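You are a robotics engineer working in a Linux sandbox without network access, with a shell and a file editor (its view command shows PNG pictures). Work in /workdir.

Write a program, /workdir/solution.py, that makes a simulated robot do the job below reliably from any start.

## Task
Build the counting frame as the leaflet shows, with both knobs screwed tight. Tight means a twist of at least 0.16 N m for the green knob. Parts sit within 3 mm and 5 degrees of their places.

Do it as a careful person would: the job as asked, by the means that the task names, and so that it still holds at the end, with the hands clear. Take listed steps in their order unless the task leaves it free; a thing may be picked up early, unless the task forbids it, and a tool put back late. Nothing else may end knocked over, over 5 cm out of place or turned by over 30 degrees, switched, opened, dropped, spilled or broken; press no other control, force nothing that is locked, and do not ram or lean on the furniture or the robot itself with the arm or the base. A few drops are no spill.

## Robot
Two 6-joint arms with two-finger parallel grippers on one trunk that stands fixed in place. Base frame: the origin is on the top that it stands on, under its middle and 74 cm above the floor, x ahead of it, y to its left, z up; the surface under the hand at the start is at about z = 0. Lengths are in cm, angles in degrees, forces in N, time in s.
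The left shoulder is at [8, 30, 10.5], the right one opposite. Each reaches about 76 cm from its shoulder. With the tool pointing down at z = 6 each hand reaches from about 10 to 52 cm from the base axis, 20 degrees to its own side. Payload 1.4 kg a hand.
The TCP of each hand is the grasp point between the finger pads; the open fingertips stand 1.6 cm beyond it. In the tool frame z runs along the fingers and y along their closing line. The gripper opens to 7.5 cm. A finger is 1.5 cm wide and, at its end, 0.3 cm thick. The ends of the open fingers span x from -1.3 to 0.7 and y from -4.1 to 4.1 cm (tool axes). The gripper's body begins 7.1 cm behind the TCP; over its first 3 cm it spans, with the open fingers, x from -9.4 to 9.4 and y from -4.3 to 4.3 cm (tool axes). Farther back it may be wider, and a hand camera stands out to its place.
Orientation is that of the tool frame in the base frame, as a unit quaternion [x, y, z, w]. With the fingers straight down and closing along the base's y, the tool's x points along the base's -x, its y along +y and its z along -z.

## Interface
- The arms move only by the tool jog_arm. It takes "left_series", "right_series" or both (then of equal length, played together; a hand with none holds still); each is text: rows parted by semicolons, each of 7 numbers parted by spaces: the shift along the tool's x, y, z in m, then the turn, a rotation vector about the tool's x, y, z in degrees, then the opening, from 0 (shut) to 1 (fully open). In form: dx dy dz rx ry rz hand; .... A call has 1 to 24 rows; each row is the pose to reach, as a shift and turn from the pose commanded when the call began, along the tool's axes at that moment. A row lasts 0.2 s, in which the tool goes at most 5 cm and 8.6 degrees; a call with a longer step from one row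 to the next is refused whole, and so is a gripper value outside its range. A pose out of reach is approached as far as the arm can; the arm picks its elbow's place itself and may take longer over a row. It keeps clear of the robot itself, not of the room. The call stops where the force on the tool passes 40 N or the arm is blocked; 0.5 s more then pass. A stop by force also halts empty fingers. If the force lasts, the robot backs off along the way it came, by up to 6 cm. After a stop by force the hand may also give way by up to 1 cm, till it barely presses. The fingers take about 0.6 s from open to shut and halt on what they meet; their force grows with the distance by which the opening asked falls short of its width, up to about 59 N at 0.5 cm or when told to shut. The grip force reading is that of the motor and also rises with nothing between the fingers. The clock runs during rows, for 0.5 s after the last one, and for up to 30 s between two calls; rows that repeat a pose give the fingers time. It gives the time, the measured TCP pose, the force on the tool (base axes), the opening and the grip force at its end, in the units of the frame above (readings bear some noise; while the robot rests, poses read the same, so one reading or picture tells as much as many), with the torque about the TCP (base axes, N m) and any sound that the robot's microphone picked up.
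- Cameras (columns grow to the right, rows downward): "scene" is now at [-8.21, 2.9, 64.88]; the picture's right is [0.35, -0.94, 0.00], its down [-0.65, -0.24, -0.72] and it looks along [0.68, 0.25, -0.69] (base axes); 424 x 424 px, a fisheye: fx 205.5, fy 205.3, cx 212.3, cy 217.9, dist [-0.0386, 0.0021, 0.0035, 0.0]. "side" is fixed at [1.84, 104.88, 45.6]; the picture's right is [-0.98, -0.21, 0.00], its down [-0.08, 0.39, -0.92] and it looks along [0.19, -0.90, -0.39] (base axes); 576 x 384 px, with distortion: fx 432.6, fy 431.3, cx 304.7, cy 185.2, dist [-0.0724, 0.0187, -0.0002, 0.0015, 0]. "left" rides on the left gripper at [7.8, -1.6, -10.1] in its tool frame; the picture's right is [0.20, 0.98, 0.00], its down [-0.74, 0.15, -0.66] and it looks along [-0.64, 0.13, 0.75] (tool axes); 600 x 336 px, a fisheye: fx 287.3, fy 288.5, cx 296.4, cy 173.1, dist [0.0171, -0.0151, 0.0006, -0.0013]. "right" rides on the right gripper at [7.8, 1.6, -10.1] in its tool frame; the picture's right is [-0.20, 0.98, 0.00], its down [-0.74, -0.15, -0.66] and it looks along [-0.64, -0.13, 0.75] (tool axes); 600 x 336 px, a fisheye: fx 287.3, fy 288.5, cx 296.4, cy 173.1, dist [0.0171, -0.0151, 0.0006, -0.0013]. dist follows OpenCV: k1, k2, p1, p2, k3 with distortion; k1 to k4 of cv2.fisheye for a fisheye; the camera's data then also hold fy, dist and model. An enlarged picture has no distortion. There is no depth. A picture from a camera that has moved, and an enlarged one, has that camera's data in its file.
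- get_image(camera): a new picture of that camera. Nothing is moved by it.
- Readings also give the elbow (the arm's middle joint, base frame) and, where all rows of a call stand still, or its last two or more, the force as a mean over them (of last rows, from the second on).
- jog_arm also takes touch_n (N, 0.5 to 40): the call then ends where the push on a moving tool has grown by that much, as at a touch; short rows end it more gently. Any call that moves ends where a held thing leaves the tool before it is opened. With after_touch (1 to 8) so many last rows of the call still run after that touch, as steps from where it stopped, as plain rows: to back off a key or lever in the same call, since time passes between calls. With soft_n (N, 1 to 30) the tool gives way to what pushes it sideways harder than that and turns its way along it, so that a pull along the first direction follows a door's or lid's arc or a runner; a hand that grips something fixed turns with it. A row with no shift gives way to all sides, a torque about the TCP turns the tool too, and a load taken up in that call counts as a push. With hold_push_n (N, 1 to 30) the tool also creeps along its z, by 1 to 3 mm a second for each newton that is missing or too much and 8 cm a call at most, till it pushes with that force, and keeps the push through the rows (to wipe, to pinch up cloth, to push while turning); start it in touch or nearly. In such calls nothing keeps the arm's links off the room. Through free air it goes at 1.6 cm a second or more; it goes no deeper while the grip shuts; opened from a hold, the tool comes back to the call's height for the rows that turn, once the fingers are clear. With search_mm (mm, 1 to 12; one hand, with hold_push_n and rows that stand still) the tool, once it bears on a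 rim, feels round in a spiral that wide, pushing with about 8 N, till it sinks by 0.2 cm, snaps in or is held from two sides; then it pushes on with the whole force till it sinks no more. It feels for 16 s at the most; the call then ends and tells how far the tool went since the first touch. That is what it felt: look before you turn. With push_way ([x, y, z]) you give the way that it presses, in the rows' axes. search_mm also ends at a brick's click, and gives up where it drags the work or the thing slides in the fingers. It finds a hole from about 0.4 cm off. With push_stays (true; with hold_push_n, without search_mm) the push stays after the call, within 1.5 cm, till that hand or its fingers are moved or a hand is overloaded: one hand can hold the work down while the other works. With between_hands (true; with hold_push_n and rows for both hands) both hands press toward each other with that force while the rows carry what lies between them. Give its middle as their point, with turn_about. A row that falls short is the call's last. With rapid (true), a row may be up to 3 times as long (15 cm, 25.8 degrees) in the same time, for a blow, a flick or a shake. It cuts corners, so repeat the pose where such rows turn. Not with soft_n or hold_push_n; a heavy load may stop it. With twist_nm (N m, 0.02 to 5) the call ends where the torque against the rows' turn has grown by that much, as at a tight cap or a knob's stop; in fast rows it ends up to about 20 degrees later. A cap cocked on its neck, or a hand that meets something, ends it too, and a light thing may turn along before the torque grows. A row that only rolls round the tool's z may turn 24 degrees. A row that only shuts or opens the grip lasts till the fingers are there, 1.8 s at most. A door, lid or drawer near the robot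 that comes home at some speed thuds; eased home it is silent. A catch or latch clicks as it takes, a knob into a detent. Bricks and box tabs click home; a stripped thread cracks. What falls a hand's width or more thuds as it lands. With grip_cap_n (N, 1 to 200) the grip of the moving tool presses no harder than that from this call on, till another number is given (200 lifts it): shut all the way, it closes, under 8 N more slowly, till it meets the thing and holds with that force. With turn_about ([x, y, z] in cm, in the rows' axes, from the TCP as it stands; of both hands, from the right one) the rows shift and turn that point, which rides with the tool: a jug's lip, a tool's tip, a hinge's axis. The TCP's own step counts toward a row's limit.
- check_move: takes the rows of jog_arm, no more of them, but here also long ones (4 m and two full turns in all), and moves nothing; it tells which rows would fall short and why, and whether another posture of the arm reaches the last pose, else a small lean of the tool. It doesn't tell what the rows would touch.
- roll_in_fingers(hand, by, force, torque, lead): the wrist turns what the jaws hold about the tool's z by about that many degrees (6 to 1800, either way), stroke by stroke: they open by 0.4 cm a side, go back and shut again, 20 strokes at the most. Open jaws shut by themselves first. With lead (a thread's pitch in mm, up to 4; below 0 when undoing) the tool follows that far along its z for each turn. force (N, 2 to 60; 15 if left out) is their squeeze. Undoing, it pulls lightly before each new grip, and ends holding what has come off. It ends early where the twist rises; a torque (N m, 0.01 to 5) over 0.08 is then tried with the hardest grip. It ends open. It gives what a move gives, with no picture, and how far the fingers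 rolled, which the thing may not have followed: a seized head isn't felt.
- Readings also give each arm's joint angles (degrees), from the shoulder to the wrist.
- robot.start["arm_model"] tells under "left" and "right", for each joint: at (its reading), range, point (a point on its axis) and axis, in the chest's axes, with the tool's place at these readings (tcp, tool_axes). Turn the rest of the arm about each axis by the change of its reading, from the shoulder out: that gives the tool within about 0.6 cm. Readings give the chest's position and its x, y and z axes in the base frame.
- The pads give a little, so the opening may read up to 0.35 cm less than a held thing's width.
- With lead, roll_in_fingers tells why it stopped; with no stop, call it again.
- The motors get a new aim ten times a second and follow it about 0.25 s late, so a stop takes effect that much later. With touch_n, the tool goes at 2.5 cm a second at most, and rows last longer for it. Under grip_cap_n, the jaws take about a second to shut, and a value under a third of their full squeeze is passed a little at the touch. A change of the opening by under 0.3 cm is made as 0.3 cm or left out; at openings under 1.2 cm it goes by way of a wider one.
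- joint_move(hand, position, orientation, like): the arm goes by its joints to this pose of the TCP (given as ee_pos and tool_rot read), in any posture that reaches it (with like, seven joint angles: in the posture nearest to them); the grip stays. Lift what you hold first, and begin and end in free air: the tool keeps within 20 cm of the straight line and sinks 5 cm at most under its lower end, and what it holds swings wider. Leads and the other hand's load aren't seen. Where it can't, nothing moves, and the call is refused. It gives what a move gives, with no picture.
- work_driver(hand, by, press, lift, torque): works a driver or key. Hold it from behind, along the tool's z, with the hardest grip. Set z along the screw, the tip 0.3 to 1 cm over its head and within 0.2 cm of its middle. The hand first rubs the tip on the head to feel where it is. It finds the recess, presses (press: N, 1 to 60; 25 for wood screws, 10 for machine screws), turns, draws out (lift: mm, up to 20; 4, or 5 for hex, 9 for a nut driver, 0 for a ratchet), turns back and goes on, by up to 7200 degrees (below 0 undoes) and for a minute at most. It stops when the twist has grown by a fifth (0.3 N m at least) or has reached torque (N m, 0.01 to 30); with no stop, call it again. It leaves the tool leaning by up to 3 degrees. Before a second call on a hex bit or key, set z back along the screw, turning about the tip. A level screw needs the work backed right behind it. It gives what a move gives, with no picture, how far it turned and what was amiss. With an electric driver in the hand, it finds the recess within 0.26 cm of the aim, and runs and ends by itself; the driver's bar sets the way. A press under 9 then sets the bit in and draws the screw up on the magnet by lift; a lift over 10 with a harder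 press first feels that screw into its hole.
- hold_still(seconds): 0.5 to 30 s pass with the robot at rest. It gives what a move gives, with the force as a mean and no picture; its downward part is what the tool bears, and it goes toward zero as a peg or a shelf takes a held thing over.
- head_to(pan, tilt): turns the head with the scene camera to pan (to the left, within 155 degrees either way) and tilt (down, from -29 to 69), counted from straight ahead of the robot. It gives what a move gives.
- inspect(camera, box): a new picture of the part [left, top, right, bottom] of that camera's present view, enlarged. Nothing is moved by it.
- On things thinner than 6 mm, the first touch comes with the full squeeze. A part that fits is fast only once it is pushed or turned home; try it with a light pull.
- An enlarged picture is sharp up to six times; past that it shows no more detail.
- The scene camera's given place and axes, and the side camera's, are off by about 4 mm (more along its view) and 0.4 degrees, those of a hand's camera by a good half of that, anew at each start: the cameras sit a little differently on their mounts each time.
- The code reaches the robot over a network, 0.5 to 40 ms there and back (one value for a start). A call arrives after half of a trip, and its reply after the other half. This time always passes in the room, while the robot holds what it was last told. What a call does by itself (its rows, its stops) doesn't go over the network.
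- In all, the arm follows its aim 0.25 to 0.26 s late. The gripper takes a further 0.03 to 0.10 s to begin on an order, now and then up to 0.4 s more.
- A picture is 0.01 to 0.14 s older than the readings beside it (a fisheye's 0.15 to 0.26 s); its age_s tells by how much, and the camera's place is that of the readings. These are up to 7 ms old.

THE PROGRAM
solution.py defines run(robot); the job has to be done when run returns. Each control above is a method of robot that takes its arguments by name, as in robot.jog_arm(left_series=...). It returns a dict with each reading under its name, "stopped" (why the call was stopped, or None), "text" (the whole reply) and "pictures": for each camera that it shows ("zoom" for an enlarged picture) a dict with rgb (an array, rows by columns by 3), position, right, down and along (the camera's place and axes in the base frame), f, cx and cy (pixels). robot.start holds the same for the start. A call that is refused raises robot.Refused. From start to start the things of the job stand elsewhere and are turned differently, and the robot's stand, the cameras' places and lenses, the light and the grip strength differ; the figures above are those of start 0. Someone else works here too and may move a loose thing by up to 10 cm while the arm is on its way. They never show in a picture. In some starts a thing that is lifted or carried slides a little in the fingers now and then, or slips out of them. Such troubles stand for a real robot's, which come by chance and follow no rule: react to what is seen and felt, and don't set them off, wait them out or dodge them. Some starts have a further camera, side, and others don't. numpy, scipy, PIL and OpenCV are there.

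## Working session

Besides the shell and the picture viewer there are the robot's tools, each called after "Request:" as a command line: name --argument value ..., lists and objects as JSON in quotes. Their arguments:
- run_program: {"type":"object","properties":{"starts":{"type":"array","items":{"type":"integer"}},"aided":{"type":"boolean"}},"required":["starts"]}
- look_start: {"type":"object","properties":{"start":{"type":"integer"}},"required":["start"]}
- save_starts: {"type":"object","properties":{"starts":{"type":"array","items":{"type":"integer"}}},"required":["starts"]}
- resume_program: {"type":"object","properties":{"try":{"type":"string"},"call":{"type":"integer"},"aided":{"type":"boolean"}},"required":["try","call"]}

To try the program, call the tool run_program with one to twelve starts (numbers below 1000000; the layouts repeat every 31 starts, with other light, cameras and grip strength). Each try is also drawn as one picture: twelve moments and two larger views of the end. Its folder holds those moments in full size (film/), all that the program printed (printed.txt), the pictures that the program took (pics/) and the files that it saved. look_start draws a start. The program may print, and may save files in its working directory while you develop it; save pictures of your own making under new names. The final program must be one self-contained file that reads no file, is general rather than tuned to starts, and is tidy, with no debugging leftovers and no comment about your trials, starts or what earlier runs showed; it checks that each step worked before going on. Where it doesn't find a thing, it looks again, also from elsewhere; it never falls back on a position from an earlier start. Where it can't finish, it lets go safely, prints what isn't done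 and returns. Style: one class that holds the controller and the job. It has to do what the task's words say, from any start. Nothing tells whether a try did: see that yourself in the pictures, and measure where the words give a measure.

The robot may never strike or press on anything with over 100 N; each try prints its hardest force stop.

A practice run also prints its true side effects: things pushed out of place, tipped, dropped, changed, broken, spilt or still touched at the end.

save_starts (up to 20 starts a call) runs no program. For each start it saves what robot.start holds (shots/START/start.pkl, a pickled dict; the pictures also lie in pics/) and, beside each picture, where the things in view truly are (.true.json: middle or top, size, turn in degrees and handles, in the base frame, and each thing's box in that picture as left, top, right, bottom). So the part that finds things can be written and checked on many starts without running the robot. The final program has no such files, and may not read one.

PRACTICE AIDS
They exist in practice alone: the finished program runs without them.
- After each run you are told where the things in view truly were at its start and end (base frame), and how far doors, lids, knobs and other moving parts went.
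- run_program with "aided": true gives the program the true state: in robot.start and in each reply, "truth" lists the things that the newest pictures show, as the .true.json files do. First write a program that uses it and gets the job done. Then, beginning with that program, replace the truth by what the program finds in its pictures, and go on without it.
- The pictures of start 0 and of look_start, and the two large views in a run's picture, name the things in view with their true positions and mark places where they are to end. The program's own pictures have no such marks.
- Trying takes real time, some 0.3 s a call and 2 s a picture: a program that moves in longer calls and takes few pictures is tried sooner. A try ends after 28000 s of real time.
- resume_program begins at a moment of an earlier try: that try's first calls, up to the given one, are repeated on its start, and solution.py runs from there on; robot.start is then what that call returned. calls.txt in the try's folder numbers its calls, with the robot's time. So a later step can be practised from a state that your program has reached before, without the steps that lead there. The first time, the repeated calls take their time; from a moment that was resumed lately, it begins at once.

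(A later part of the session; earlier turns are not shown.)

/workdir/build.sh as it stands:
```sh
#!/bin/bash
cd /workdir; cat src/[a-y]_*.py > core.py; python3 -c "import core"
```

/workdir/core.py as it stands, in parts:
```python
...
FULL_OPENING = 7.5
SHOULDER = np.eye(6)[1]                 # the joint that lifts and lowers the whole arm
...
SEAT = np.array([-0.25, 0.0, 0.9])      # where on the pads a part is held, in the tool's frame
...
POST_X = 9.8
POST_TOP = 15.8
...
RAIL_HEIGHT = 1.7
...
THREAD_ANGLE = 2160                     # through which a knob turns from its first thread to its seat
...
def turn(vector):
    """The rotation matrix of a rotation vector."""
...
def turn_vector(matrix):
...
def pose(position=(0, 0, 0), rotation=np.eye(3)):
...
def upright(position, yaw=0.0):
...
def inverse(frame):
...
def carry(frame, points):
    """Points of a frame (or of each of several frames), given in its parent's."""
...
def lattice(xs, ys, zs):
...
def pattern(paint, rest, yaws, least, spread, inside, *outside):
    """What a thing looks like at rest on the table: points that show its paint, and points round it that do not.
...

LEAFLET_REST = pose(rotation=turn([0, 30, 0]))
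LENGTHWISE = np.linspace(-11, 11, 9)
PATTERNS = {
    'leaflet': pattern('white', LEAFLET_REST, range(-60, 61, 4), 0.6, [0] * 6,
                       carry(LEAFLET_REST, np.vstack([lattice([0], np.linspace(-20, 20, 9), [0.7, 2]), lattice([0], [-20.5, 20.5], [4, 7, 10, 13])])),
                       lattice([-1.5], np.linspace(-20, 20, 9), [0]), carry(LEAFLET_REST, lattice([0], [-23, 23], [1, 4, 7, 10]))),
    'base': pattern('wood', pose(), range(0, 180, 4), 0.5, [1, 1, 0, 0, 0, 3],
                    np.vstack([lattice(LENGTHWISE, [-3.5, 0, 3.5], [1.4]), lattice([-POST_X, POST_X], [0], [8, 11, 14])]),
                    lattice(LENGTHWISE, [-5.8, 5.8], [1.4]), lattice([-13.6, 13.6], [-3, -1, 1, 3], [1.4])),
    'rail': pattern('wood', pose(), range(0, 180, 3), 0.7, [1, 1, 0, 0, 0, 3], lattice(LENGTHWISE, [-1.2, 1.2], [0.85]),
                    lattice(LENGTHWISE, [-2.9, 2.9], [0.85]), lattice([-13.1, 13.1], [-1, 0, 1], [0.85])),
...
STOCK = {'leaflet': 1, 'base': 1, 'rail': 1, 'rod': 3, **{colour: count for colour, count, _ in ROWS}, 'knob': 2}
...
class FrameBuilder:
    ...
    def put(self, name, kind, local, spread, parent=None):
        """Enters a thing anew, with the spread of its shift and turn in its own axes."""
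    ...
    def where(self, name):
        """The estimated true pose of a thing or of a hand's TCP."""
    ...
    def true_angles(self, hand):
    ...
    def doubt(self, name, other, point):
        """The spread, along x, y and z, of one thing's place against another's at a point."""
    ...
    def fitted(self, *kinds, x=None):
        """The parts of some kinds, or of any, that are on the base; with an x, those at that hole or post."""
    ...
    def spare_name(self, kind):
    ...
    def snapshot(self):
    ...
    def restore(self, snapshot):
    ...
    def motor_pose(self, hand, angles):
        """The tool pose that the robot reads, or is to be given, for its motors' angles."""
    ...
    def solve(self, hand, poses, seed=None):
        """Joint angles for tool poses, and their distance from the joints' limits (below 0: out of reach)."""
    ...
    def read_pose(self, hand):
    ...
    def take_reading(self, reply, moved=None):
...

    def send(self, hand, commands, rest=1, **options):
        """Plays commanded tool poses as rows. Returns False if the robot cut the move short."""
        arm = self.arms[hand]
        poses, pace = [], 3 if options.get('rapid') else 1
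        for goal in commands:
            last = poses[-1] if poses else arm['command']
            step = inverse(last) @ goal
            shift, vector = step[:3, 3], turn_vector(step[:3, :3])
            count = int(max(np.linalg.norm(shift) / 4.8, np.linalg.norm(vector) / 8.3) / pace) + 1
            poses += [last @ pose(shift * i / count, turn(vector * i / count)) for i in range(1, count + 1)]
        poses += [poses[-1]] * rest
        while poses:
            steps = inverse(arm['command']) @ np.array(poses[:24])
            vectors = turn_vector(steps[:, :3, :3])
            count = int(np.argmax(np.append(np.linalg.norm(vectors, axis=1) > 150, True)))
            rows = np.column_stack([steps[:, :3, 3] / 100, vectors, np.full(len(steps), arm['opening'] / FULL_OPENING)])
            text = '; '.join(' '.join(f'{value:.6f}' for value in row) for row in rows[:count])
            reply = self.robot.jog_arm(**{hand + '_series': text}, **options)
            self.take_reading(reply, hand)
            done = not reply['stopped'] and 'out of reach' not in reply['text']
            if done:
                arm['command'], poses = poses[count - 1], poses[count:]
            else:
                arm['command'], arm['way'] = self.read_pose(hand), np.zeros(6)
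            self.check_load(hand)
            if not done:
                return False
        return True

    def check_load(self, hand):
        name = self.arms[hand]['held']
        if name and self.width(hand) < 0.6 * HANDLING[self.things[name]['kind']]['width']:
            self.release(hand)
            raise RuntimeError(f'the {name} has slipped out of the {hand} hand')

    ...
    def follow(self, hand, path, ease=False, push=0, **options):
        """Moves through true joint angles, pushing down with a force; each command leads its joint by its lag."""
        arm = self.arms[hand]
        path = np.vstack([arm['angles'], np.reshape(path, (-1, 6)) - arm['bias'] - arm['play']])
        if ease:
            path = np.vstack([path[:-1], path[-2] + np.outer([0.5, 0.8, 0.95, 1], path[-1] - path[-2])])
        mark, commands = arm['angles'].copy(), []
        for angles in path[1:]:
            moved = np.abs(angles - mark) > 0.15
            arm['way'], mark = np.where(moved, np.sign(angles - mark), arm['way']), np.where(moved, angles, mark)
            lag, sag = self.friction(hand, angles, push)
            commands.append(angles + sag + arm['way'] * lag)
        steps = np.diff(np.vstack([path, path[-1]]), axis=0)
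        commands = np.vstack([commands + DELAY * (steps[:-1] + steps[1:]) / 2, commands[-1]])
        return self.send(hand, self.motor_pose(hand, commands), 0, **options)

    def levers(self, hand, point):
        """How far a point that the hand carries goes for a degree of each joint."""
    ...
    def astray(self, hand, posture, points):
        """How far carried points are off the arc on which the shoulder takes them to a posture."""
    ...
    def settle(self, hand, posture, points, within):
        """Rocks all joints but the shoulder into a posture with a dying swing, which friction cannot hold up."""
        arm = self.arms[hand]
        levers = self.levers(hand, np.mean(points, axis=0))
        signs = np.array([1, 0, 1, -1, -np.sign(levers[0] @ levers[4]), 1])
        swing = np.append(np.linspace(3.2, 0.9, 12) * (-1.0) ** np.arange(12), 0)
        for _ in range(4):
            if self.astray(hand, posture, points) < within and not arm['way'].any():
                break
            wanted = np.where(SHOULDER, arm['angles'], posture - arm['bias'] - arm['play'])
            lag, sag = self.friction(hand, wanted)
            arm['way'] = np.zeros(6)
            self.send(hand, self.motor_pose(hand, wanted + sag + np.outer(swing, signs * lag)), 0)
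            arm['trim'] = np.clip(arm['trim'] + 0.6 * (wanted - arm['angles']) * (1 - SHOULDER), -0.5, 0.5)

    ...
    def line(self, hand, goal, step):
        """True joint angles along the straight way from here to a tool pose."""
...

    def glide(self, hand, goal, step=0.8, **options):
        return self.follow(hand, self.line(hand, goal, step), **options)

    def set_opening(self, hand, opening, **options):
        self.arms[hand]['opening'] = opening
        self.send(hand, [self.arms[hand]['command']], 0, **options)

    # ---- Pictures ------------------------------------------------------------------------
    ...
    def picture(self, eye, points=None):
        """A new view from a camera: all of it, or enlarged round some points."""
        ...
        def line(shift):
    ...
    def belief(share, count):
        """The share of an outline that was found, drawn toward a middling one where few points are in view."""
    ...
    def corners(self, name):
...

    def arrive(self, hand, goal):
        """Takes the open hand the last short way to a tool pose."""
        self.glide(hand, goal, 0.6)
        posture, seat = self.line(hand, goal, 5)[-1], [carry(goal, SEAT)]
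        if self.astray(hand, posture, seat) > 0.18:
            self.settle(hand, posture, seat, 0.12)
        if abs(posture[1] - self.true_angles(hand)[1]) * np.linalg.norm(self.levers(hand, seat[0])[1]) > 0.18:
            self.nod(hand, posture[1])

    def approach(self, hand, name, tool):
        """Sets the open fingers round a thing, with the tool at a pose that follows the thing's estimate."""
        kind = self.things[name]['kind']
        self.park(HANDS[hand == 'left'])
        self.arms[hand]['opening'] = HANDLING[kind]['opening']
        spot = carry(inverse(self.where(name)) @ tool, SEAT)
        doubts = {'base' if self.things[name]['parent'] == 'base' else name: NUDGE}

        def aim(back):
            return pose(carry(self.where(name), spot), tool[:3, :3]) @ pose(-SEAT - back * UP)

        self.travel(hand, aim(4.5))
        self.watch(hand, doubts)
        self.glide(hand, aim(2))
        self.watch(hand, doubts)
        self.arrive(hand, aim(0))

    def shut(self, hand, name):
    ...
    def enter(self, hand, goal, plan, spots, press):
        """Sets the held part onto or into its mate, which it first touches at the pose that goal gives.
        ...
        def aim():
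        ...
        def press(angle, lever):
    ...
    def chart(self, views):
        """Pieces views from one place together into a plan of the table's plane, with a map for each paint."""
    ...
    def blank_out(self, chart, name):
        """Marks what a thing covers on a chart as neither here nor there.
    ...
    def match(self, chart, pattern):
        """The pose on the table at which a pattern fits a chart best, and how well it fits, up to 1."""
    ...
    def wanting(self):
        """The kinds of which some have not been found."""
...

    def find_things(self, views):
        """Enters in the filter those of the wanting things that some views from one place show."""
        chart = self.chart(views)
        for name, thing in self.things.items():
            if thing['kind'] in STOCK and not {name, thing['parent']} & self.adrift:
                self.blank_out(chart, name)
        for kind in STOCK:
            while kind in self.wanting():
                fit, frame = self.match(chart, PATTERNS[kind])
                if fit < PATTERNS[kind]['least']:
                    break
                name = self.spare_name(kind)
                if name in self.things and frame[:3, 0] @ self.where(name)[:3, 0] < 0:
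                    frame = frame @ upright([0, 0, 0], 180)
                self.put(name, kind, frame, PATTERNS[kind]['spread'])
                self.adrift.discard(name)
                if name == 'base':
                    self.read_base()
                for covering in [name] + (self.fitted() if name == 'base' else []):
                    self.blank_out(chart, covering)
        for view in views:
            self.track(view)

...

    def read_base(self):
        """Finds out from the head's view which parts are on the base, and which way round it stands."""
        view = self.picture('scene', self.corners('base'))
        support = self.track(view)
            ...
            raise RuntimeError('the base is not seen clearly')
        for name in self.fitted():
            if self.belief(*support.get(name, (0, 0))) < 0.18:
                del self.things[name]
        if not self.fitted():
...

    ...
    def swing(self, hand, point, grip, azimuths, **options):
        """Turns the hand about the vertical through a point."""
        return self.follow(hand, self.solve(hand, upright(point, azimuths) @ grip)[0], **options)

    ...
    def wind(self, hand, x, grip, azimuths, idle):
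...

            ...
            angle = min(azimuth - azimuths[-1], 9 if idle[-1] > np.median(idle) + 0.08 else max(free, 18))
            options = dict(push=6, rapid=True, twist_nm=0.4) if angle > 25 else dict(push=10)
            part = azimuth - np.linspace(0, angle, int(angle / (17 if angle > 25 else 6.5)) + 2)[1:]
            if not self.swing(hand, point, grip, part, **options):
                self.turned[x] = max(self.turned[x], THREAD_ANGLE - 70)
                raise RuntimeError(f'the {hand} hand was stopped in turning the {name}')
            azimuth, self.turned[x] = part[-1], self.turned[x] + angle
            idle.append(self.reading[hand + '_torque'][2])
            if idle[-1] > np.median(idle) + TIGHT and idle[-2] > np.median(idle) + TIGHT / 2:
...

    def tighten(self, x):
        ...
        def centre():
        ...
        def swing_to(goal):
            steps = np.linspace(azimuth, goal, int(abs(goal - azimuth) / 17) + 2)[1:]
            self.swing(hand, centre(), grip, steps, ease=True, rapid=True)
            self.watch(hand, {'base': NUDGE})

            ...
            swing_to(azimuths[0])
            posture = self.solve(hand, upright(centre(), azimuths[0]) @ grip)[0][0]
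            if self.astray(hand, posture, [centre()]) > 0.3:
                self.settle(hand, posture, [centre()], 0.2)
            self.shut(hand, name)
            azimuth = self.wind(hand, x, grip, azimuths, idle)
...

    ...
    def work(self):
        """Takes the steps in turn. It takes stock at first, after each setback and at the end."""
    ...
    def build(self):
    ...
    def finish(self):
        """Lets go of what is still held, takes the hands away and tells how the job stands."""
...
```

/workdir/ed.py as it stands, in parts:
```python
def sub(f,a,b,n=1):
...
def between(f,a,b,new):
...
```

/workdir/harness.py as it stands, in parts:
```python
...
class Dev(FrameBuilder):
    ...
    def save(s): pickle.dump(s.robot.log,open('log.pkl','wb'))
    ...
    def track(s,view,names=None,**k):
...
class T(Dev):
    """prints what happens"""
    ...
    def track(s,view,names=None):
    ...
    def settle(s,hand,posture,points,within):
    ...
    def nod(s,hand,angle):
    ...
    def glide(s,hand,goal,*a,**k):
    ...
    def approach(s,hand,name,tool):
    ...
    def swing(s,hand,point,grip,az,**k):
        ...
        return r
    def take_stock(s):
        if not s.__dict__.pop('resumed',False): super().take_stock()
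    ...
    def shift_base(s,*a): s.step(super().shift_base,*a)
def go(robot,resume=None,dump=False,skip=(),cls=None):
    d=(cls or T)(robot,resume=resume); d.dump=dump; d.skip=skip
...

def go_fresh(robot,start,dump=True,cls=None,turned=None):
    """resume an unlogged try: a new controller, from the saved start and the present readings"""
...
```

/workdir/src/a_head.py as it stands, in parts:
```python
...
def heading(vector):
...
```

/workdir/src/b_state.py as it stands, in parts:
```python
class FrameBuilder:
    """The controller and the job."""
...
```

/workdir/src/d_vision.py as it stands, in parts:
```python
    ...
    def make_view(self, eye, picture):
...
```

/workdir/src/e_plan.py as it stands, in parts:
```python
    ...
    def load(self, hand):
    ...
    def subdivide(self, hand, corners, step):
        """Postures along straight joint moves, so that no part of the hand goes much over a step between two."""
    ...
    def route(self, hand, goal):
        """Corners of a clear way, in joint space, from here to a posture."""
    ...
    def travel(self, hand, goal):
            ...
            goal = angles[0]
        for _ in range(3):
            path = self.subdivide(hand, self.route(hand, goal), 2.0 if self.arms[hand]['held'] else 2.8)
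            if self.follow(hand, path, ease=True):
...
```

Request:
run_program --starts '[12]' --aided true

```text
start 12: the program ran to its end; ended at 86 s after 32 calls; force stops 1, the hardest at 44 N; side effects: none; picture: runs/034_start12/film.png
truly, at the start (base frame, cm): counting frame base middle [20.5, 13.1, 9.3], turned -43.0 degrees; wooden rod middle [25.0, -14.0, 8.5], turned -61.0 degrees; wooden rod middle [27.2, -17.9, 8.5], turned -61.0 degrees; wooden rod middle [29.4, -21.8, 8.5], turned -61.0 degrees; red wooden bead middle [26.4, 41.0, 1.8], turned -83.0 degrees; red wooden bead middle [20.8, 33.9, 1.8], turned -83.0 degrees; yellow wooden bead middle [19.3, 46.6, 1.8], turned -83.0 degrees; yellow wooden bead middle [33.5, 35.4, 1.8], turned -83.0 degrees; yellow wooden bead middle [25.6, 47.3, 1.8], turned -83.0 degrees; blue wooden bead middle [20.0, 40.2, 1.8], turned -83.0 degrees; blue wooden bead middle [27.1, 34.6, 1.8], turned -83.0 degrees; blue wooden bead middle [32.0, 48.1, 1.8], turned -83.0 degrees; blue wooden bead middle [32.7, 41.7, 1.8], turned -83.0 degrees; top rail middle [40.3, 15.0, 0.9], turned -82.0 degrees; green knob middle [18.4, -2.6, 1.2], turned -173.0 degrees; green knob middle [17.5, -13.2, 1.2], turned 173.0 degrees
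truly, at the end (base frame, cm): counting frame base middle [20.5, 13.1, 9.3], turned -43.0 degrees; wooden rod middle [25.0, -14.0, 8.5], turned -61.0 degrees; wooden rod middle [27.2, -17.9, 8.5], turned -61.0 degrees; wooden rod middle [29.4, -21.8, 8.5], turned -61.0 degrees; red wooden bead middle [26.4, 41.0, 1.8], turned -83.0 degrees; red wooden bead middle [20.8, 33.9, 1.8], turned -83.0 degrees; yellow wooden bead middle [19.3, 46.6, 1.8], turned -83.0 degrees; yellow wooden bead middle [33.5, 35.4, 1.8], turned -83.0 degrees; yellow wooden bead middle [25.6, 47.3, 1.8], turned -83.0 degrees; blue wooden bead middle [20.0, 40.2, 1.8], turned -83.0 degrees; blue wooden bead middle [27.1, 34.6, 1.8], turned -83.0 degrees; blue wooden bead middle [32.0, 48.1, 1.8], turned -83.0 degrees; blue wooden bead middle [32.7, 41.7, 1.8], turned -83.0 degrees; top rail middle [40.3, 15.0, 0.9], turned -82.0 degrees; green knob middle [18.4, -2.6, 1.2], turned -173.0 degrees; green knob middle [17.5, -13.2, 1.2], turned 173.0 degrees
hand): the force on the tool changed by as much as was asked; the commanded pose now lies on the row's line, as far along as the tool got ["stopped in row 6 (right hand): the force on the tool changed by as much as was asked; the commanded pose now lies on the row's line, as far along as the tool got"]
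  [19] glide [-0.01 -0.18  4.81] rot [-0.3 -0.3 -0. ] F [1.1, 1.0, 2.1]
stop stopped in row 6 (right hand): the force on the tool changed by as much as was asked; the commanded pose now lies on the row's line, as far along as the tool got [24.99, -50.18, 1.81] [1.1, 1.0, 2.1]
  [20] glide [ 0.05  0.11 -0.04] rot [0.5 0.3 0.2] F [-0.7, -0.1, -2.4]
after touch stop angles+sag-command [ 0.23  0.85 -0.39  0.5   0.02  0.03] moved [ 0.47 -0.56 -0.98  0.94  0.11  0.77]
joint_move moved [-0.06  0.09 -0.07  0.08  0.01  0.04] t 0.7999999999999972 
after jm 4 angles+sag-command [-0.    0.25  0.13  0.09 -0.02  0.09] moved [-0.02  0.29  0.4   0.01 -0.12 -0.01]
  [24] glide [0.04 0.12 0.01] rot [0.3 0.1 0.7] F [-1.4, 4.2, -3.8]
stop None [25.04, -49.88, 14.01] [-1.4, 4.2, -3.8]
after twist stop angles+sag-command [-0.32 -0.08  0.4  -0.3   0.08 -0.22] moved [-0.88  0.6  -0.25  0.08 -0.6  -0.39]
joint_move moved [ 0.03 -0.1   0.1  -0.11  0.    0.03] t 0.8000000000000114 
after jm 5 angles+sag-command [ 0.12 -0.04  0.33  0.03  0.2   0.27] moved [0.06 0.21 0.41 0.16 0.2  0.26]
parked angles+sag-command [ 0.18 -0.05 -0.64  0.11  0.01  0.  ] moved [-0.46  0.89 -0.83  0.44  0.65  0.93]
joint_move moved [-0.04 -0.11  0.11 -0.11 -0.01 -0.03] t 0.6999999999999886 
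after jm 6 angles+sag-command [-0.07 -0.76  0.93 -0.51  0.03 -0.07] moved [-0.02 -0.64  1.28 -0.64  0.09 -0.12]
t: 86.4
left_ee_pos: [18.7, 63.05, 10.9]
left_tool_rot: [-0.009, 1.0, 0.002, -0.005]
left_wrist_force: [-0.8, 0.9, 0.4]
left_torque: [0.03, 0.0, 0.02]
left_gripper_width: 7.51
left_grip_force: 0.1
left_joint angles: [-62.4, 22.5, 0.0, 81.3, 76.3, 90.6, -61.4]
left_elbow: [11.6, 40.7, 34.9]
right_ee_pos: [-22.38, -53.29, 23.38]
right_tool_rot: [0.925, 0.327, -0.186, 0.06]
right_wrist_force: [1.8, 1.6, -2.7]
right_torque: [-0.01, -0.02, 0.01]
right_gripper_width: 0.0
right_grip_force: 0.1
right_joint angles: [-140.3, 15.5, 0.0, 61.6, 80.4, 90.9, 0.6]
right_elbow: [-1.01, -35.79, 35.89]
right joints allow a turn about the tool's z of: [70.0, -120.0]
chest position: [-0.01, -0.01, 10.52]
chest axes: [[1.0, 0.0, 0.0], [0.0, 1.0, 0.0], [0.0, 0.0, 1.0]]
head pan, tilt: [14.6, 41.8]
stops so far: 1, the hardest at 44 N
```

```bash
cd /workdir; head -24 runs/034_start12/printed.txt | cut -c1-420
```

```text
  [1] glide [-0.14 -0.01  0.23] rot [ 0.1  0.  -0.1] F [-0.4, 0.7, -3.2]
  [2] glide [0.05 0.04 0.15] rot [ 0.1 -0.2 -0. ] F [-0.5, 0.3, -3.2]
start angles+sag-command [ 0.07 -0.53  0.88 -0.42  0.08  0.12] moved [ 0.03 -1.67  0.35 -1.49  0.12  0.03]
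  [4] glide [ 0.07 -0.16  0.08] rot [-0.2  0.1  0. ] F [0.8, 0.3, 2.4]
moved angles+sag-command [ 0.07  0.58 -0.37  0.37 -0.   -0.04] moved [-0.36  1.31  1.01 -0.63  0.61 -0.76]
joint_move moved [ 0.04 -0.02  0.06 -0.05  0.01  0.04] t 0.8000000000000007 
after jm angles+sag-command [ 0.03 -0.12  0.6  -0.14  0.1   0.14] moved [-0.04 -0.04  0.81 -0.17  0.11  0.16]
  [9] glide [-0.06 -0.04 -0.08] rot [ 0.   0.1 -0.1] F [2.2, -4.2, 1.9]
joint_move moved [-0.05  0.06 -0.07 -0.1   0.09 -0.05] t 0.7999999999999972 
after jm 2 angles+sag-command [-0.25  0.35  0.48 -0.33 -0.07 -0.4 ] moved [-0.25  0.48  0.68 -0.16 -0.21 -0.45]
  [12] glide [ 0.11 -0.05  0.12] rot [-0.2 -0.3 -0.1] F [-0.5, -1.0, 1.7]
  [13] !! stopped in row 13 (right hand): the force on the tool passed its limit at 44 N (the readings are from after the stop); the commanded pose is now the measured one ['stopped in row 13 (right hand): the force on the tool passed its limit at 44 N (the readings are from after the stop); the commanded pose is now the measured one']
  [13] glide [ 0.13 -0.23 10.79] rot [-1.  -1.  -0.2] F [-1.1, 0.8, 2.9]
stop stopped in row 13 (right hand): the force on the tool passed its limit at 44 N (the readings are from after the stop); the commanded pose is now the measured one [25.13, -50.23, 1.79] [-1.1, 0.8, 2.9]
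  [14] glide [-0.07  0.17 -0.47] rot [ 1.   0.8 -0.2] F [-0.4, 1.4, -3.5]
after force stop angles+sag-command [ 0.09  0.95  1.   -0.38 -0.08  0.14] moved [ 0.01 -0.78 -0.26  0.34 -0.08 -0.2 ]
joint_move moved [ 0.03 -0.02  0.04 -0.02  0.09  0.03] t 0.7000000000000028 
after jm 3 angles+sag-command [-0.17  0.32  0.1   0.   -0.09 -0.22] moved [-0.15  0.51  0.22  0.07 -0.01 -0.15]
  [18] glide [-0.03 -0.04  0.01] rot [-0.1 -0.1  0.1] F [1.0, -0.8, 2.3]
  [19] !! stopped in row 6 (right hand): the force on the tool changed by as much as was asked; the commanded pose now lies on the row's line, as far along as the tool got ["stopped in row 6 (right hand): the force on the tool changed by as much as was asked; the commanded pose now lies on the row's line, as far along as the tool got"]
  [19] glide [-0.01 -0.18  4.81] rot [-0.3 -0.3 -0. ] F [1.1, 1.0, 2.1]
stop stopped in row 6 (right hand): the force on the tool changed by as much as was asked; the commanded pose now lies on the row's line, as far along as the tool got [24.99, -50.18, 1.81] [1.1, 1.0, 2.1]
  [20] glide [ 0.05  0.11 -0.04] rot [0.5 0.3 0.2] F [-0.7, -0.1, -2.4]
after touch stop angles+sag-command [ 0.23  0.85 -0.39  0.5   0.02  0.03] moved [ 0.47 -0.56 -0.98  0.94  0.11  0.77]
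```

```bash
cd /workdir; grep -l "out of reach" runs/*/printed.txt; grep -h "!!" runs/02[2-9]*/printed.txt runs/03*/printed.txt | grep -v thud | cut -c1-260 | head -20; ls runs/031_start9/pics | tail -24 | grep png | tr '\n' ' '
```

```text
  [443] !! stopped in row 4 (left hand): the torque grew by the amount asked; the commanded pose is now the measured one ['stopped in row 4 (left hand): the torque grew by the amount asked; the commanded pose is now the measured one']
  [445] !! stopped in row 4 (left hand): the torque grew by the amount asked; the commanded pose is now the measured one ['stopped in row 4 (left hand): the torque grew by the amount asked; the commanded pose is now the measured one']
  [447] !! stopped in row 4 (left hand): the torque grew by the amount asked; the commanded pose is now the measured one ['stopped in row 4 (left hand): the torque grew by the amount asked; the commanded pose is now the measured one']
  [449] !! stopped in row 6 (left hand): the held thing left the tool; the commanded pose is now the measured one ['stopped in row 6 (left hand): the held thing left the tool; the commanded pose is now the measured one']
  [458] !! stopped in row 4 (left hand): the held thing left the tool; the commanded pose is now the measured one ['stopped in row 4 (left hand): the held thing left the tool; the commanded pose is now the measured one']
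  [460] !! stopped in row 4 (left hand): the force on the tool passed its limit at 40 N (the readings are from after the stop); the commanded pose is now the measured one ['stops so far: 1, the hardest at 40 N', 'stopped in row 4 (left hand): the force on the 
  [461] !! None ['stops so far: 1, the hardest at 40 N']
  [462] !! None ['stops so far: 1, the hardest at 40 N']
  [463] !! None ['stops so far: 1, the hardest at 40 N']
  [464] !! None ['stops so far: 1, the hardest at 40 N']
  [465] !! None ['stops so far: 1, the hardest at 40 N']
  [467] !! None ['stops so far: 1, the hardest at 40 N']
  [468] !! None ['stops so far: 1, the hardest at 40 N']
  [469] !! None ['stops so far: 1, the hardest at 40 N']
  [470] !! None ['stops so far: 1, the hardest at 40 N']
  [471] !! None ['stops so far: 1, the hardest at 40 N']
  [472] !! None ['stops so far: 1, the hardest at 40 N']
  [480] !! None ['stops so far: 1, the hardest at 40 N']
  [481] !! None ['stops so far: 1, the hardest at 40 N']
  [483] !! None ['stops so far: 1, the hardest at 40 N']
900_zoom.png 901_zoom.png 902_zoom.png 903_zoom.png 904_scene.png 905_zoom.png 906_zoom.png 907_zoom.png 908_zoom.png 909_zoom.png 910_zoom.png 911_zoom.png 
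```

```bash
cd /workdir/runs/031_start9/pics; python3 ../../../mont.py 3 600 904_scene.png 908_zoom.png 911_zoom.png
```

```text
(no output)
```

View /tmp/a.png

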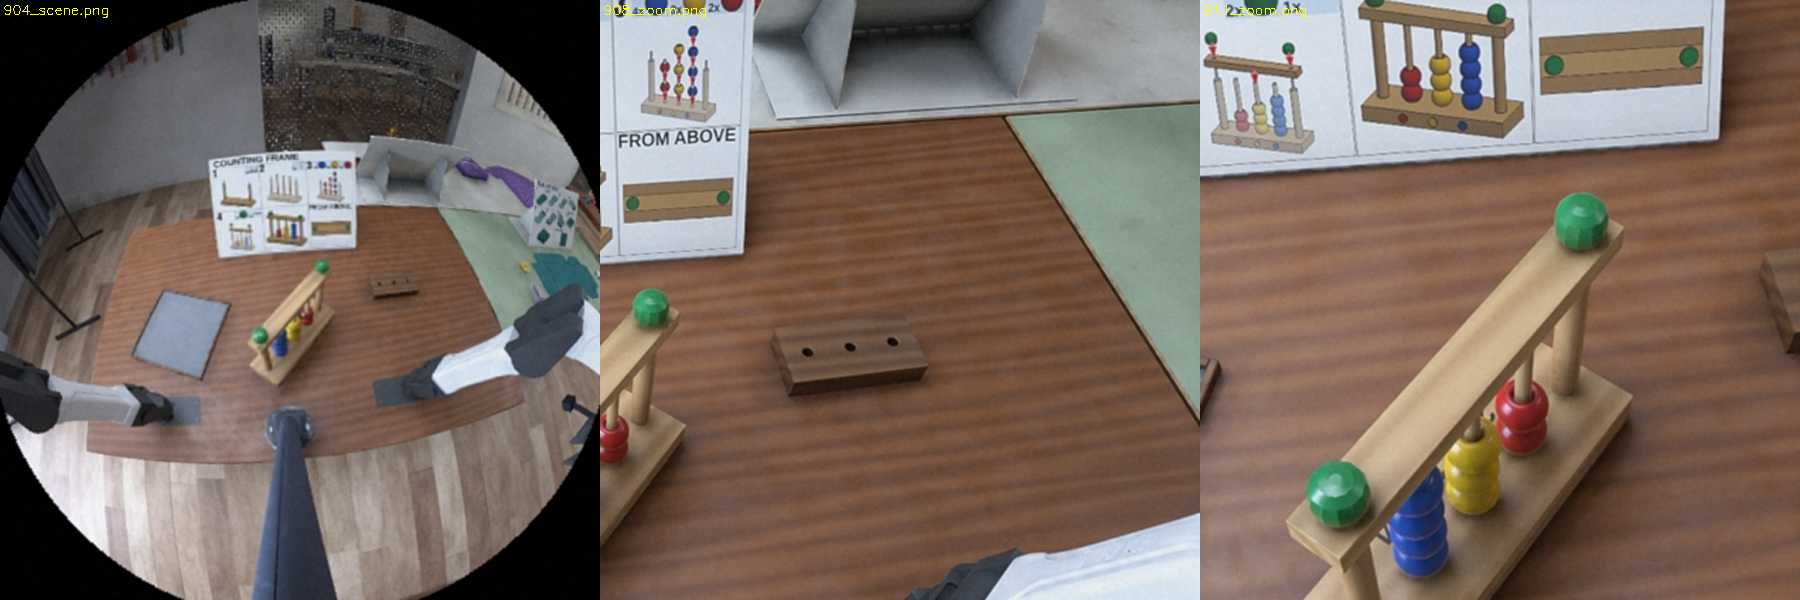

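```bash
cd /workdir; cat > /tmp/e.py <<'E'
from ed import *
# --- stops
between('c','    def send(self','    def check_load(self','''    def send(self, hand, commands, rest=1, **options):
        """Plays commanded tool poses as rows."""
        arm, poses = self.arms[hand], []
        for goal in commands:
            last = poses[-1] if poses else arm['command']
            step = inverse(last) @ goal
            shift, vector = step[:3, 3], turn_vector(step[:3, :3])
            count = int(max(np.linalg.norm(shift) / 4.8, np.linalg.norm(vector) / 8.3)) + 1
            poses += [last @ pose(shift * i / count, turn(vector * i / count)) for i in range(1, count + 1)]
        poses += [poses[-1]] * rest
        while poses:
            steps = inverse(arm['command']) @ np.array(poses[:24])
            vectors = turn_vector(steps[:, :3, :3])
            count = int(np.argmax(np.append(np.linalg.norm(vectors, axis=1) > 150, True)))
            rows = np.column_stack([steps[:, :3, 3] / 100, vectors, np.full(len(steps), arm['opening'] / FULL_OPENING)])
            text = '; '.join(' '.join(f'{value:.6f}' for value in row) for row in rows[:count])
            reply = self.robot.jog_arm(**{hand + '_series': text}, **options)
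            self.take_reading(reply, hand)
            arm['command'], poses = poses[count - 1], poses[count:]
            cut_short = reply['stopped'] or 'out of reach' in reply['text']
            if cut_short:
                self.halt(hand)
            self.check_load(hand)
            if cut_short:
                raise RuntimeError(f'the {hand} hand was stopped')

    def halt(self, hand):
        """Commands the pose that the hand has. Rows count from the commanded pose, and a stop leaves that in doubt."""
        self.arms[hand].update(command=self.read_pose(hand), way=np.zeros(6))
        position, orientation, angles = (self.reading[f'{hand}_{key}'] for key in ('ee_pos', 'tool_rot', 'joint angles'))
        self.take_reading(self.robot.joint_move(hand=hand, position=position, orientation=orientation, like=angles), hand)

''')
sub('c',"        return self.send(hand, self.motor_pose(hand, commands), 0, **options)","        self.send(hand, self.motor_pose(hand, commands), 0, **options)")
sub('c',"""    def glide(self, hand, goal, step=0.8, **options):
        return self.follow(hand, self.line(hand, goal, step), **options)

    def set_opening(self, hand, opening, **options):
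        self.arms[hand]['opening'] = opening
        self.send(hand, [self.arms[hand]['command']], 0, **options)
""","""    def glide(self, hand, goal, step=0.8):
        self.follow(hand, self.line(hand, goal, step))

    def set_opening(self, hand, opening):
        self.arms[hand]['opening'] = opening
        self.send(hand, [self.arms[hand]['command']], 0)
""")
sub('c',"""        for _ in range(4):
            if self.astray(hand, posture, points) < within and not arm['way'].any():
                break
            wanted = np.where(SHOULDER, arm['angles'], posture - arm['bias'] - arm['play'])
""","""        start = arm['angles']
        for _ in range(4):
            if self.astray(hand, posture, points) < within and not arm['way'].any():
                break
            wanted = np.where(SHOULDER, start, posture - arm['bias'] - arm['play'])
""")
between('e',"        for _ in range(3):\n            path = self.subdivide(hand, self.route","@@END@@","") if False else None
s=open('src/e_plan.py').read()
i=s.index("        for _ in range(3):\n            path = self.subdivide(hand, self.route")
s=s[:i]+"        self.follow(hand, self.subdivide(hand, self.route(hand, goal), 2.0 if self.arms[hand]['held'] else 2.8), ease=True)\n\n"
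open('src/e_plan.py','w').write(s)
between('f','    def arrive(self','    def approach(self','''    def true_up(self, hand, goal, within):
        """Brings the fingers, which have come close to a tool pose, to within some distance of it."""
        posture, seat = self.line(hand, goal, 5)[-1], [carry(goal, SEAT)]
        if self.astray(hand, posture, seat) > within:
            self.settle(hand, posture, seat, 0.7 * within)
        if abs(posture[1] - self.true_angles(hand)[1]) * np.linalg.norm(self.levers(hand, seat[0])[1]) > within:
            self.nod(hand, posture[1])

''')
sub('f',"        self.arrive(hand, aim(0))\n","        self.glide(hand, aim(0), 0.6)\n        self.true_up(hand, aim(0), 0.18)\n")
sub('h',"        return self.follow(hand, self.solve(hand, upright(point, azimuths) @ grip)[0], **options)","        self.follow(hand, self.solve(hand, upright(point, azimuths) @ grip)[0], **options)")
sub('h',"""            options = dict(push=6, rapid=True, twist_nm=0.4) if angle > 25 else dict(push=10)
            part = azimuth - np.linspace(0, angle, int(angle / (17 if angle > 25 else 6.5)) + 2)[1:]
            if not self.swing(hand, point, grip, part, **options):
                self.turned[x] = max(self.turned[x], THREAD_ANGLE - 70)
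                raise RuntimeError(f'the {hand} hand was stopped in turning the {name}')
            azimuth, self.turned[x] = part[-1], self.turned[x] + angle
""","""            part = azimuth - np.linspace(0, angle, int(angle / 6.5) + 2)[1:]
            # A swing that is stopped has met the seat, and the next must then go in steps.
            turned, self.turned[x] = self.turned[x] + angle, max(self.turned[x], THREAD_ANGLE - 70)
            self.swing(hand, point, grip, part, **(dict(push=6, twist_nm=0.4) if angle > 25 else dict(push=10)))
            azimuth, self.turned[x] = part[-1], turned
""")
sub('h',"""            steps = np.linspace(azimuth, goal, int(abs(goal - azimuth) / 17) + 2)[1:]
            self.swing(hand, centre(), grip, steps, ease=True, rapid=True)
""","""            self.swing(hand, centre(), grip, np.linspace(azimuth, goal, int(abs(goal - azimuth) / 7.5) + 2)[1:], ease=True)
""")
sub('h',"""            posture = self.solve(hand, upright(centre(), azimuths[0]) @ grip)[0][0]
            if self.astray(hand, posture, [centre()]) > 0.3:
                self.settle(hand, posture, [centre()], 0.2)
""","""            self.true_up(hand, upright(centre(), azimuths[0]) @ grip, 0.3)
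""")
# --- finding the base
sub('a',"""    'base': pattern('wood', pose(), range(0, 180, 4), 0.5, [1, 1, 0, 0, 0, 3],
                    np.vstack([lattice(LENGTHWISE, [-3.5, 0, 3.5], [1.4]), lattice([-POST_X, POST_X], [0], [8, 11, 14])]),
                    lattice(LENGTHWISE, [-5.8, 5.8], [1.4]), lattice([-13.6, 13.6], [-3, -1, 1, 3], [1.4])),
""","""    'base': base_pattern(), 'frame': base_pattern(lattice(LENGTHWISE, [-1, 0, 1], [POST_TOP + RAIL_HEIGHT])),
""")
sub('a',"""LEAFLET_REST = pose(rotation=turn([0, 30, 0]))
""","""def base_pattern(*fitted):
    return pattern('wood', pose(), range(0, 180, 4), 0.3, [1, 1, 0, 0, 0, 3],
                   np.vstack([lattice(LENGTHWISE, [-3.5, 0, 3.5], [1.4]), lattice([-POST_X, POST_X], [0], [8, 11, 14]), *fitted]),
                   lattice(LENGTHWISE, [-5.8, 5.8], [1.4]), lattice([-13.6, 13.6], [-3, -1, 1, 3], [1.4]))


LEAFLET_REST = pose(rotation=turn([0, 30, 0]))
""")
between('g',"        for kind in STOCK:\n            while kind in self.wanting():","        for view in views:\n            self.track(view)","""        for kind in STOCK:
            while kind in self.wanting():
                found = self.find_base(chart) if kind == 'base' else self.find_one(chart, kind)
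                if not found:
                    break
                for name in found:
                    self.blank_out(chart, name)
""")
sub('g','''    def find_things(self, views):''','''    def find_one(self, chart, kind):
        """Enters a thing of a kind in the filter, if a chart shows one. Returns the names entered."""
        fit, frame = self.match(chart, PATTERNS[kind])
        if fit < PATTERNS[kind]['least']:
            return []
        name = self.spare_name(kind)
        self.put(name, kind, frame, PATTERNS[kind]['spread'])
        return [name]

    def find_base(self, chart):
        """Tries the base where it last stood and where a chart shows its like. Returns the names entered."""
        matches = [self.match(chart, PATTERNS[kind]) for kind in ['base'] + ['frame'] * len(self.fitted('rail'))]
        frames = [frame for fit, frame in matches if fit > PATTERNS['base']['least']]
        if 'base' in self.things:
            last = self.where('base')
            frames = [last] + [frame @ upright([0, 0, 0], 180 * (frame[:3, 0] @ last[:3, 0] < 0)) for frame in frames]
        before, best, seen = self.snapshot(), (0.35, None), []
        for frame in frames:
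            if any(np.abs(frame - other).max() < 1.5 for other in seen):
                continue
            self.put('base', 'base', frame, PATTERNS['base']['spread'])
            view = self.picture('scene', self.corners('base'))
            support = self.track(view)
            seen.append(self.where('base'))
            if self.belief(*support.get('base', (0, 0))) > best[0]:
                best = (self.belief(*support['base']), (view, support, self.snapshot()))
            self.restore(before)
        if best[1] is None:
            return []
        view, support, after = best[1]
        self.restore(after)
        self.adrift.discard('base')
        self.read_base(view, support)
        return ['base'] + self.fitted()

    def find_things(self, views):''')
between('g','    def read_base(self):',"        for name in self.fitted():\n            if self.belief",'''    def read_base(self, view, support):
        """Finds out from a tracked view which parts are on the base, and which way round it stands."""
''')
E
cat ed.py; PYTHONPATH=. python3 /tmp/e.py; ./build.sh; grep -n "arrive\|rapid" core.py harness.py
```

```text
def sub(f,a,b,n=1):
    f='/workdir/'+(f if '.' in f else [x for x in __import__('glob').glob('src/*.py') if x.startswith('src/'+f)][0])
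    s=open(f).read(); assert s.count(a)>=1,(f,a); assert n==0 or s.count(a)==1,('many',f,a); open(f,'w').write(s.replace(a,b))
def between(f,a,b,new):
    f='/workdir/'+(f if '.' in f else [x for x in __import__('glob').glob('src/*.py') if x.startswith('src/'+f)][0])
    s=open(f).read(); i=s.index(a); j=s.index(b,i) if b else len(s); open(f,'w').write(s[:i]+new+s[j:])
```

```bash
cd /workdir; cat > /tmp/e.py <<'E'
from ed import *
sub('h',"""            # A swing that is stopped has met the seat, and the next must then go in steps.
            turned, self.turned[x] = self.turned[x] + angle, max(self.turned[x], THREAD_ANGLE - 70)
            self.swing(hand, point, grip, part, **(dict(push=6, twist_nm=0.4) if angle > 25 else dict(push=10)))
            azimuth, self.turned[x] = part[-1], turned
""","""            try:
                self.swing(hand, point, grip, part, **(dict(push=6, twist_nm=0.4) if angle > 25 else dict(push=10)))
            except RuntimeError:
                self.turned[x] = max(self.turned[x], THREAD_ANGLE - 70)     # it may have met its seat
                raise
            azimuth, self.turned[x] = part[-1], self.turned[x] + angle
""")
E
PYTHONPATH=. python3 /tmp/e.py; ./build.sh
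cat > t41.py <<'E'
"""pattern matches on the last survey of a run"""
from harness import *
import glob
from PIL import Image
class R:
    Refused=Exception
def pic(f):
    d=json.load(open(f[:-3]+'json')); d['rgb']=np.array(Image.open(f).convert('RGB')); return d
def last_survey(run):
    fs=sorted(glob.glob(f'runs/{run}/pics/*.png'),key=lambda f:int(os.path.basename(f).split('_')[0]))
    i=max(i for i,f in enumerate(fs) if f.endswith('scene.png') and len(fs)>i+6 and all(g.endswith('zoom.png') for g in fs[i+1:i+7]))
    return fs[i:i+7]
if __name__=='__main__':
  for run in sys.argv[1:]:
    r=R(); r.start=pickle.load(open(f'shots/{run.split("start")[1]}/start.pkl','rb')); b=FrameBuilder(r)
    views=[b.make_view('scene',pic(f)) for f in last_survey(run)]; b.head=views[0]['given']; c=b.chart(views)
    b.find_one(c,'leaflet'); b.blank_out(c,'leaflet')
    print(run,[(k,round(m[0],2),m[1][:2,3],round(heading(m[1][:3,0]))) for k in('base','frame') for m in [b.match(c,PATTERNS[k])]])
E
python3 t41.py 031_start9 031_start12 030_start28 030_start6 033_start12
```

```text
031_start9 [('base', 0.53, array([32.4, -6. ]), 140), ('frame', 0.52, array([21.6, -2.4]), 136)]
031_start12 [('base', 0.63, array([21.2, 12.4]), 140), ('frame', 0.68, array([20.8, 12.8]), 136)]
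030_start28 [('base', 0.71, array([16.4, 12.8]), 20), ('frame', 0.72, array([16.4, 13.2]), 16)]
030_start6 [('base', 0.84, array([22. , 16.8]), 16), ('frame', 0.75, array([22. , 16.4]), 20)]
033_start12 [('base', 0.67, array([21.2, 12.8]), 128), ('frame', 0.72, array([20.4, 12.8]), 132)]
```

```bash
cd /workdir; python3 - <<'E'
s=open('harness.py').read()
i=s.index('def go(robot'); j=s.index('def go_fresh')
s=s[:i]+'''class Tee:
    def __init__(s): s.f=open('log.txt','w'); s.o=sys.stdout; s.buf=''; s.last=''
    def write(s,t):
        s.f.write(t); s.buf+=t
        while '\\n' in s.buf:
            l,s.buf=s.buf.split('\\n',1)
            if l.startswith('=='): s.last=l[3:].split(' real')[0]+' @'+l.split('call ')[-1].split()[0]
            if l.startswith(('Setback','Not done','The counting','real time','NOTE')) or '!!' in l and 'heard: thud' not in l: s.o.write(f'{l[:170]} [{s.last}]\\n')
    def flush(s): s.f.flush()
def go(robot,resume=None,dump=False,skip=(),cls=None):
    sys.stdout=tee=Tee()
    d=(cls or T)(robot,resume=resume); d.dump=dump; d.skip=skip
    try:
        if resume: d.resumed=True; d.work(); d.finish()
        else: d.build()
    finally:
        d.save(); print('real time',round(time.time()-T.t0),'calls',d.robot.n,'t',d.robot.t); tee.flush(); sys.stdout=tee.o

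'''+s[j:]
s=s.replace("""    def take_stock(s):""","""    def enter(s,hand,goal,plan,spots,press):
        n=[0]
        def p(*a): n[0]+=1; return press(*a)
        try: super().enter(hand,goal,plan,spots,p)
        finally:
            if n[0]>1: print('NOTE tries',n[0])
    def take_stock(s):""")
open('harness.py','w').write(s)
E
cat > solution.py <<'E'
import sys; sys.path.insert(0,'/workdir')
from harness import *
def run(robot):
    go(robot,dump=True)
E
python3 -c "import solution"; df -h . | tail -1; du -sh runs
```

```text
/dev/vda        252G  5.6G   76G   7% /
3.8G	runs
```

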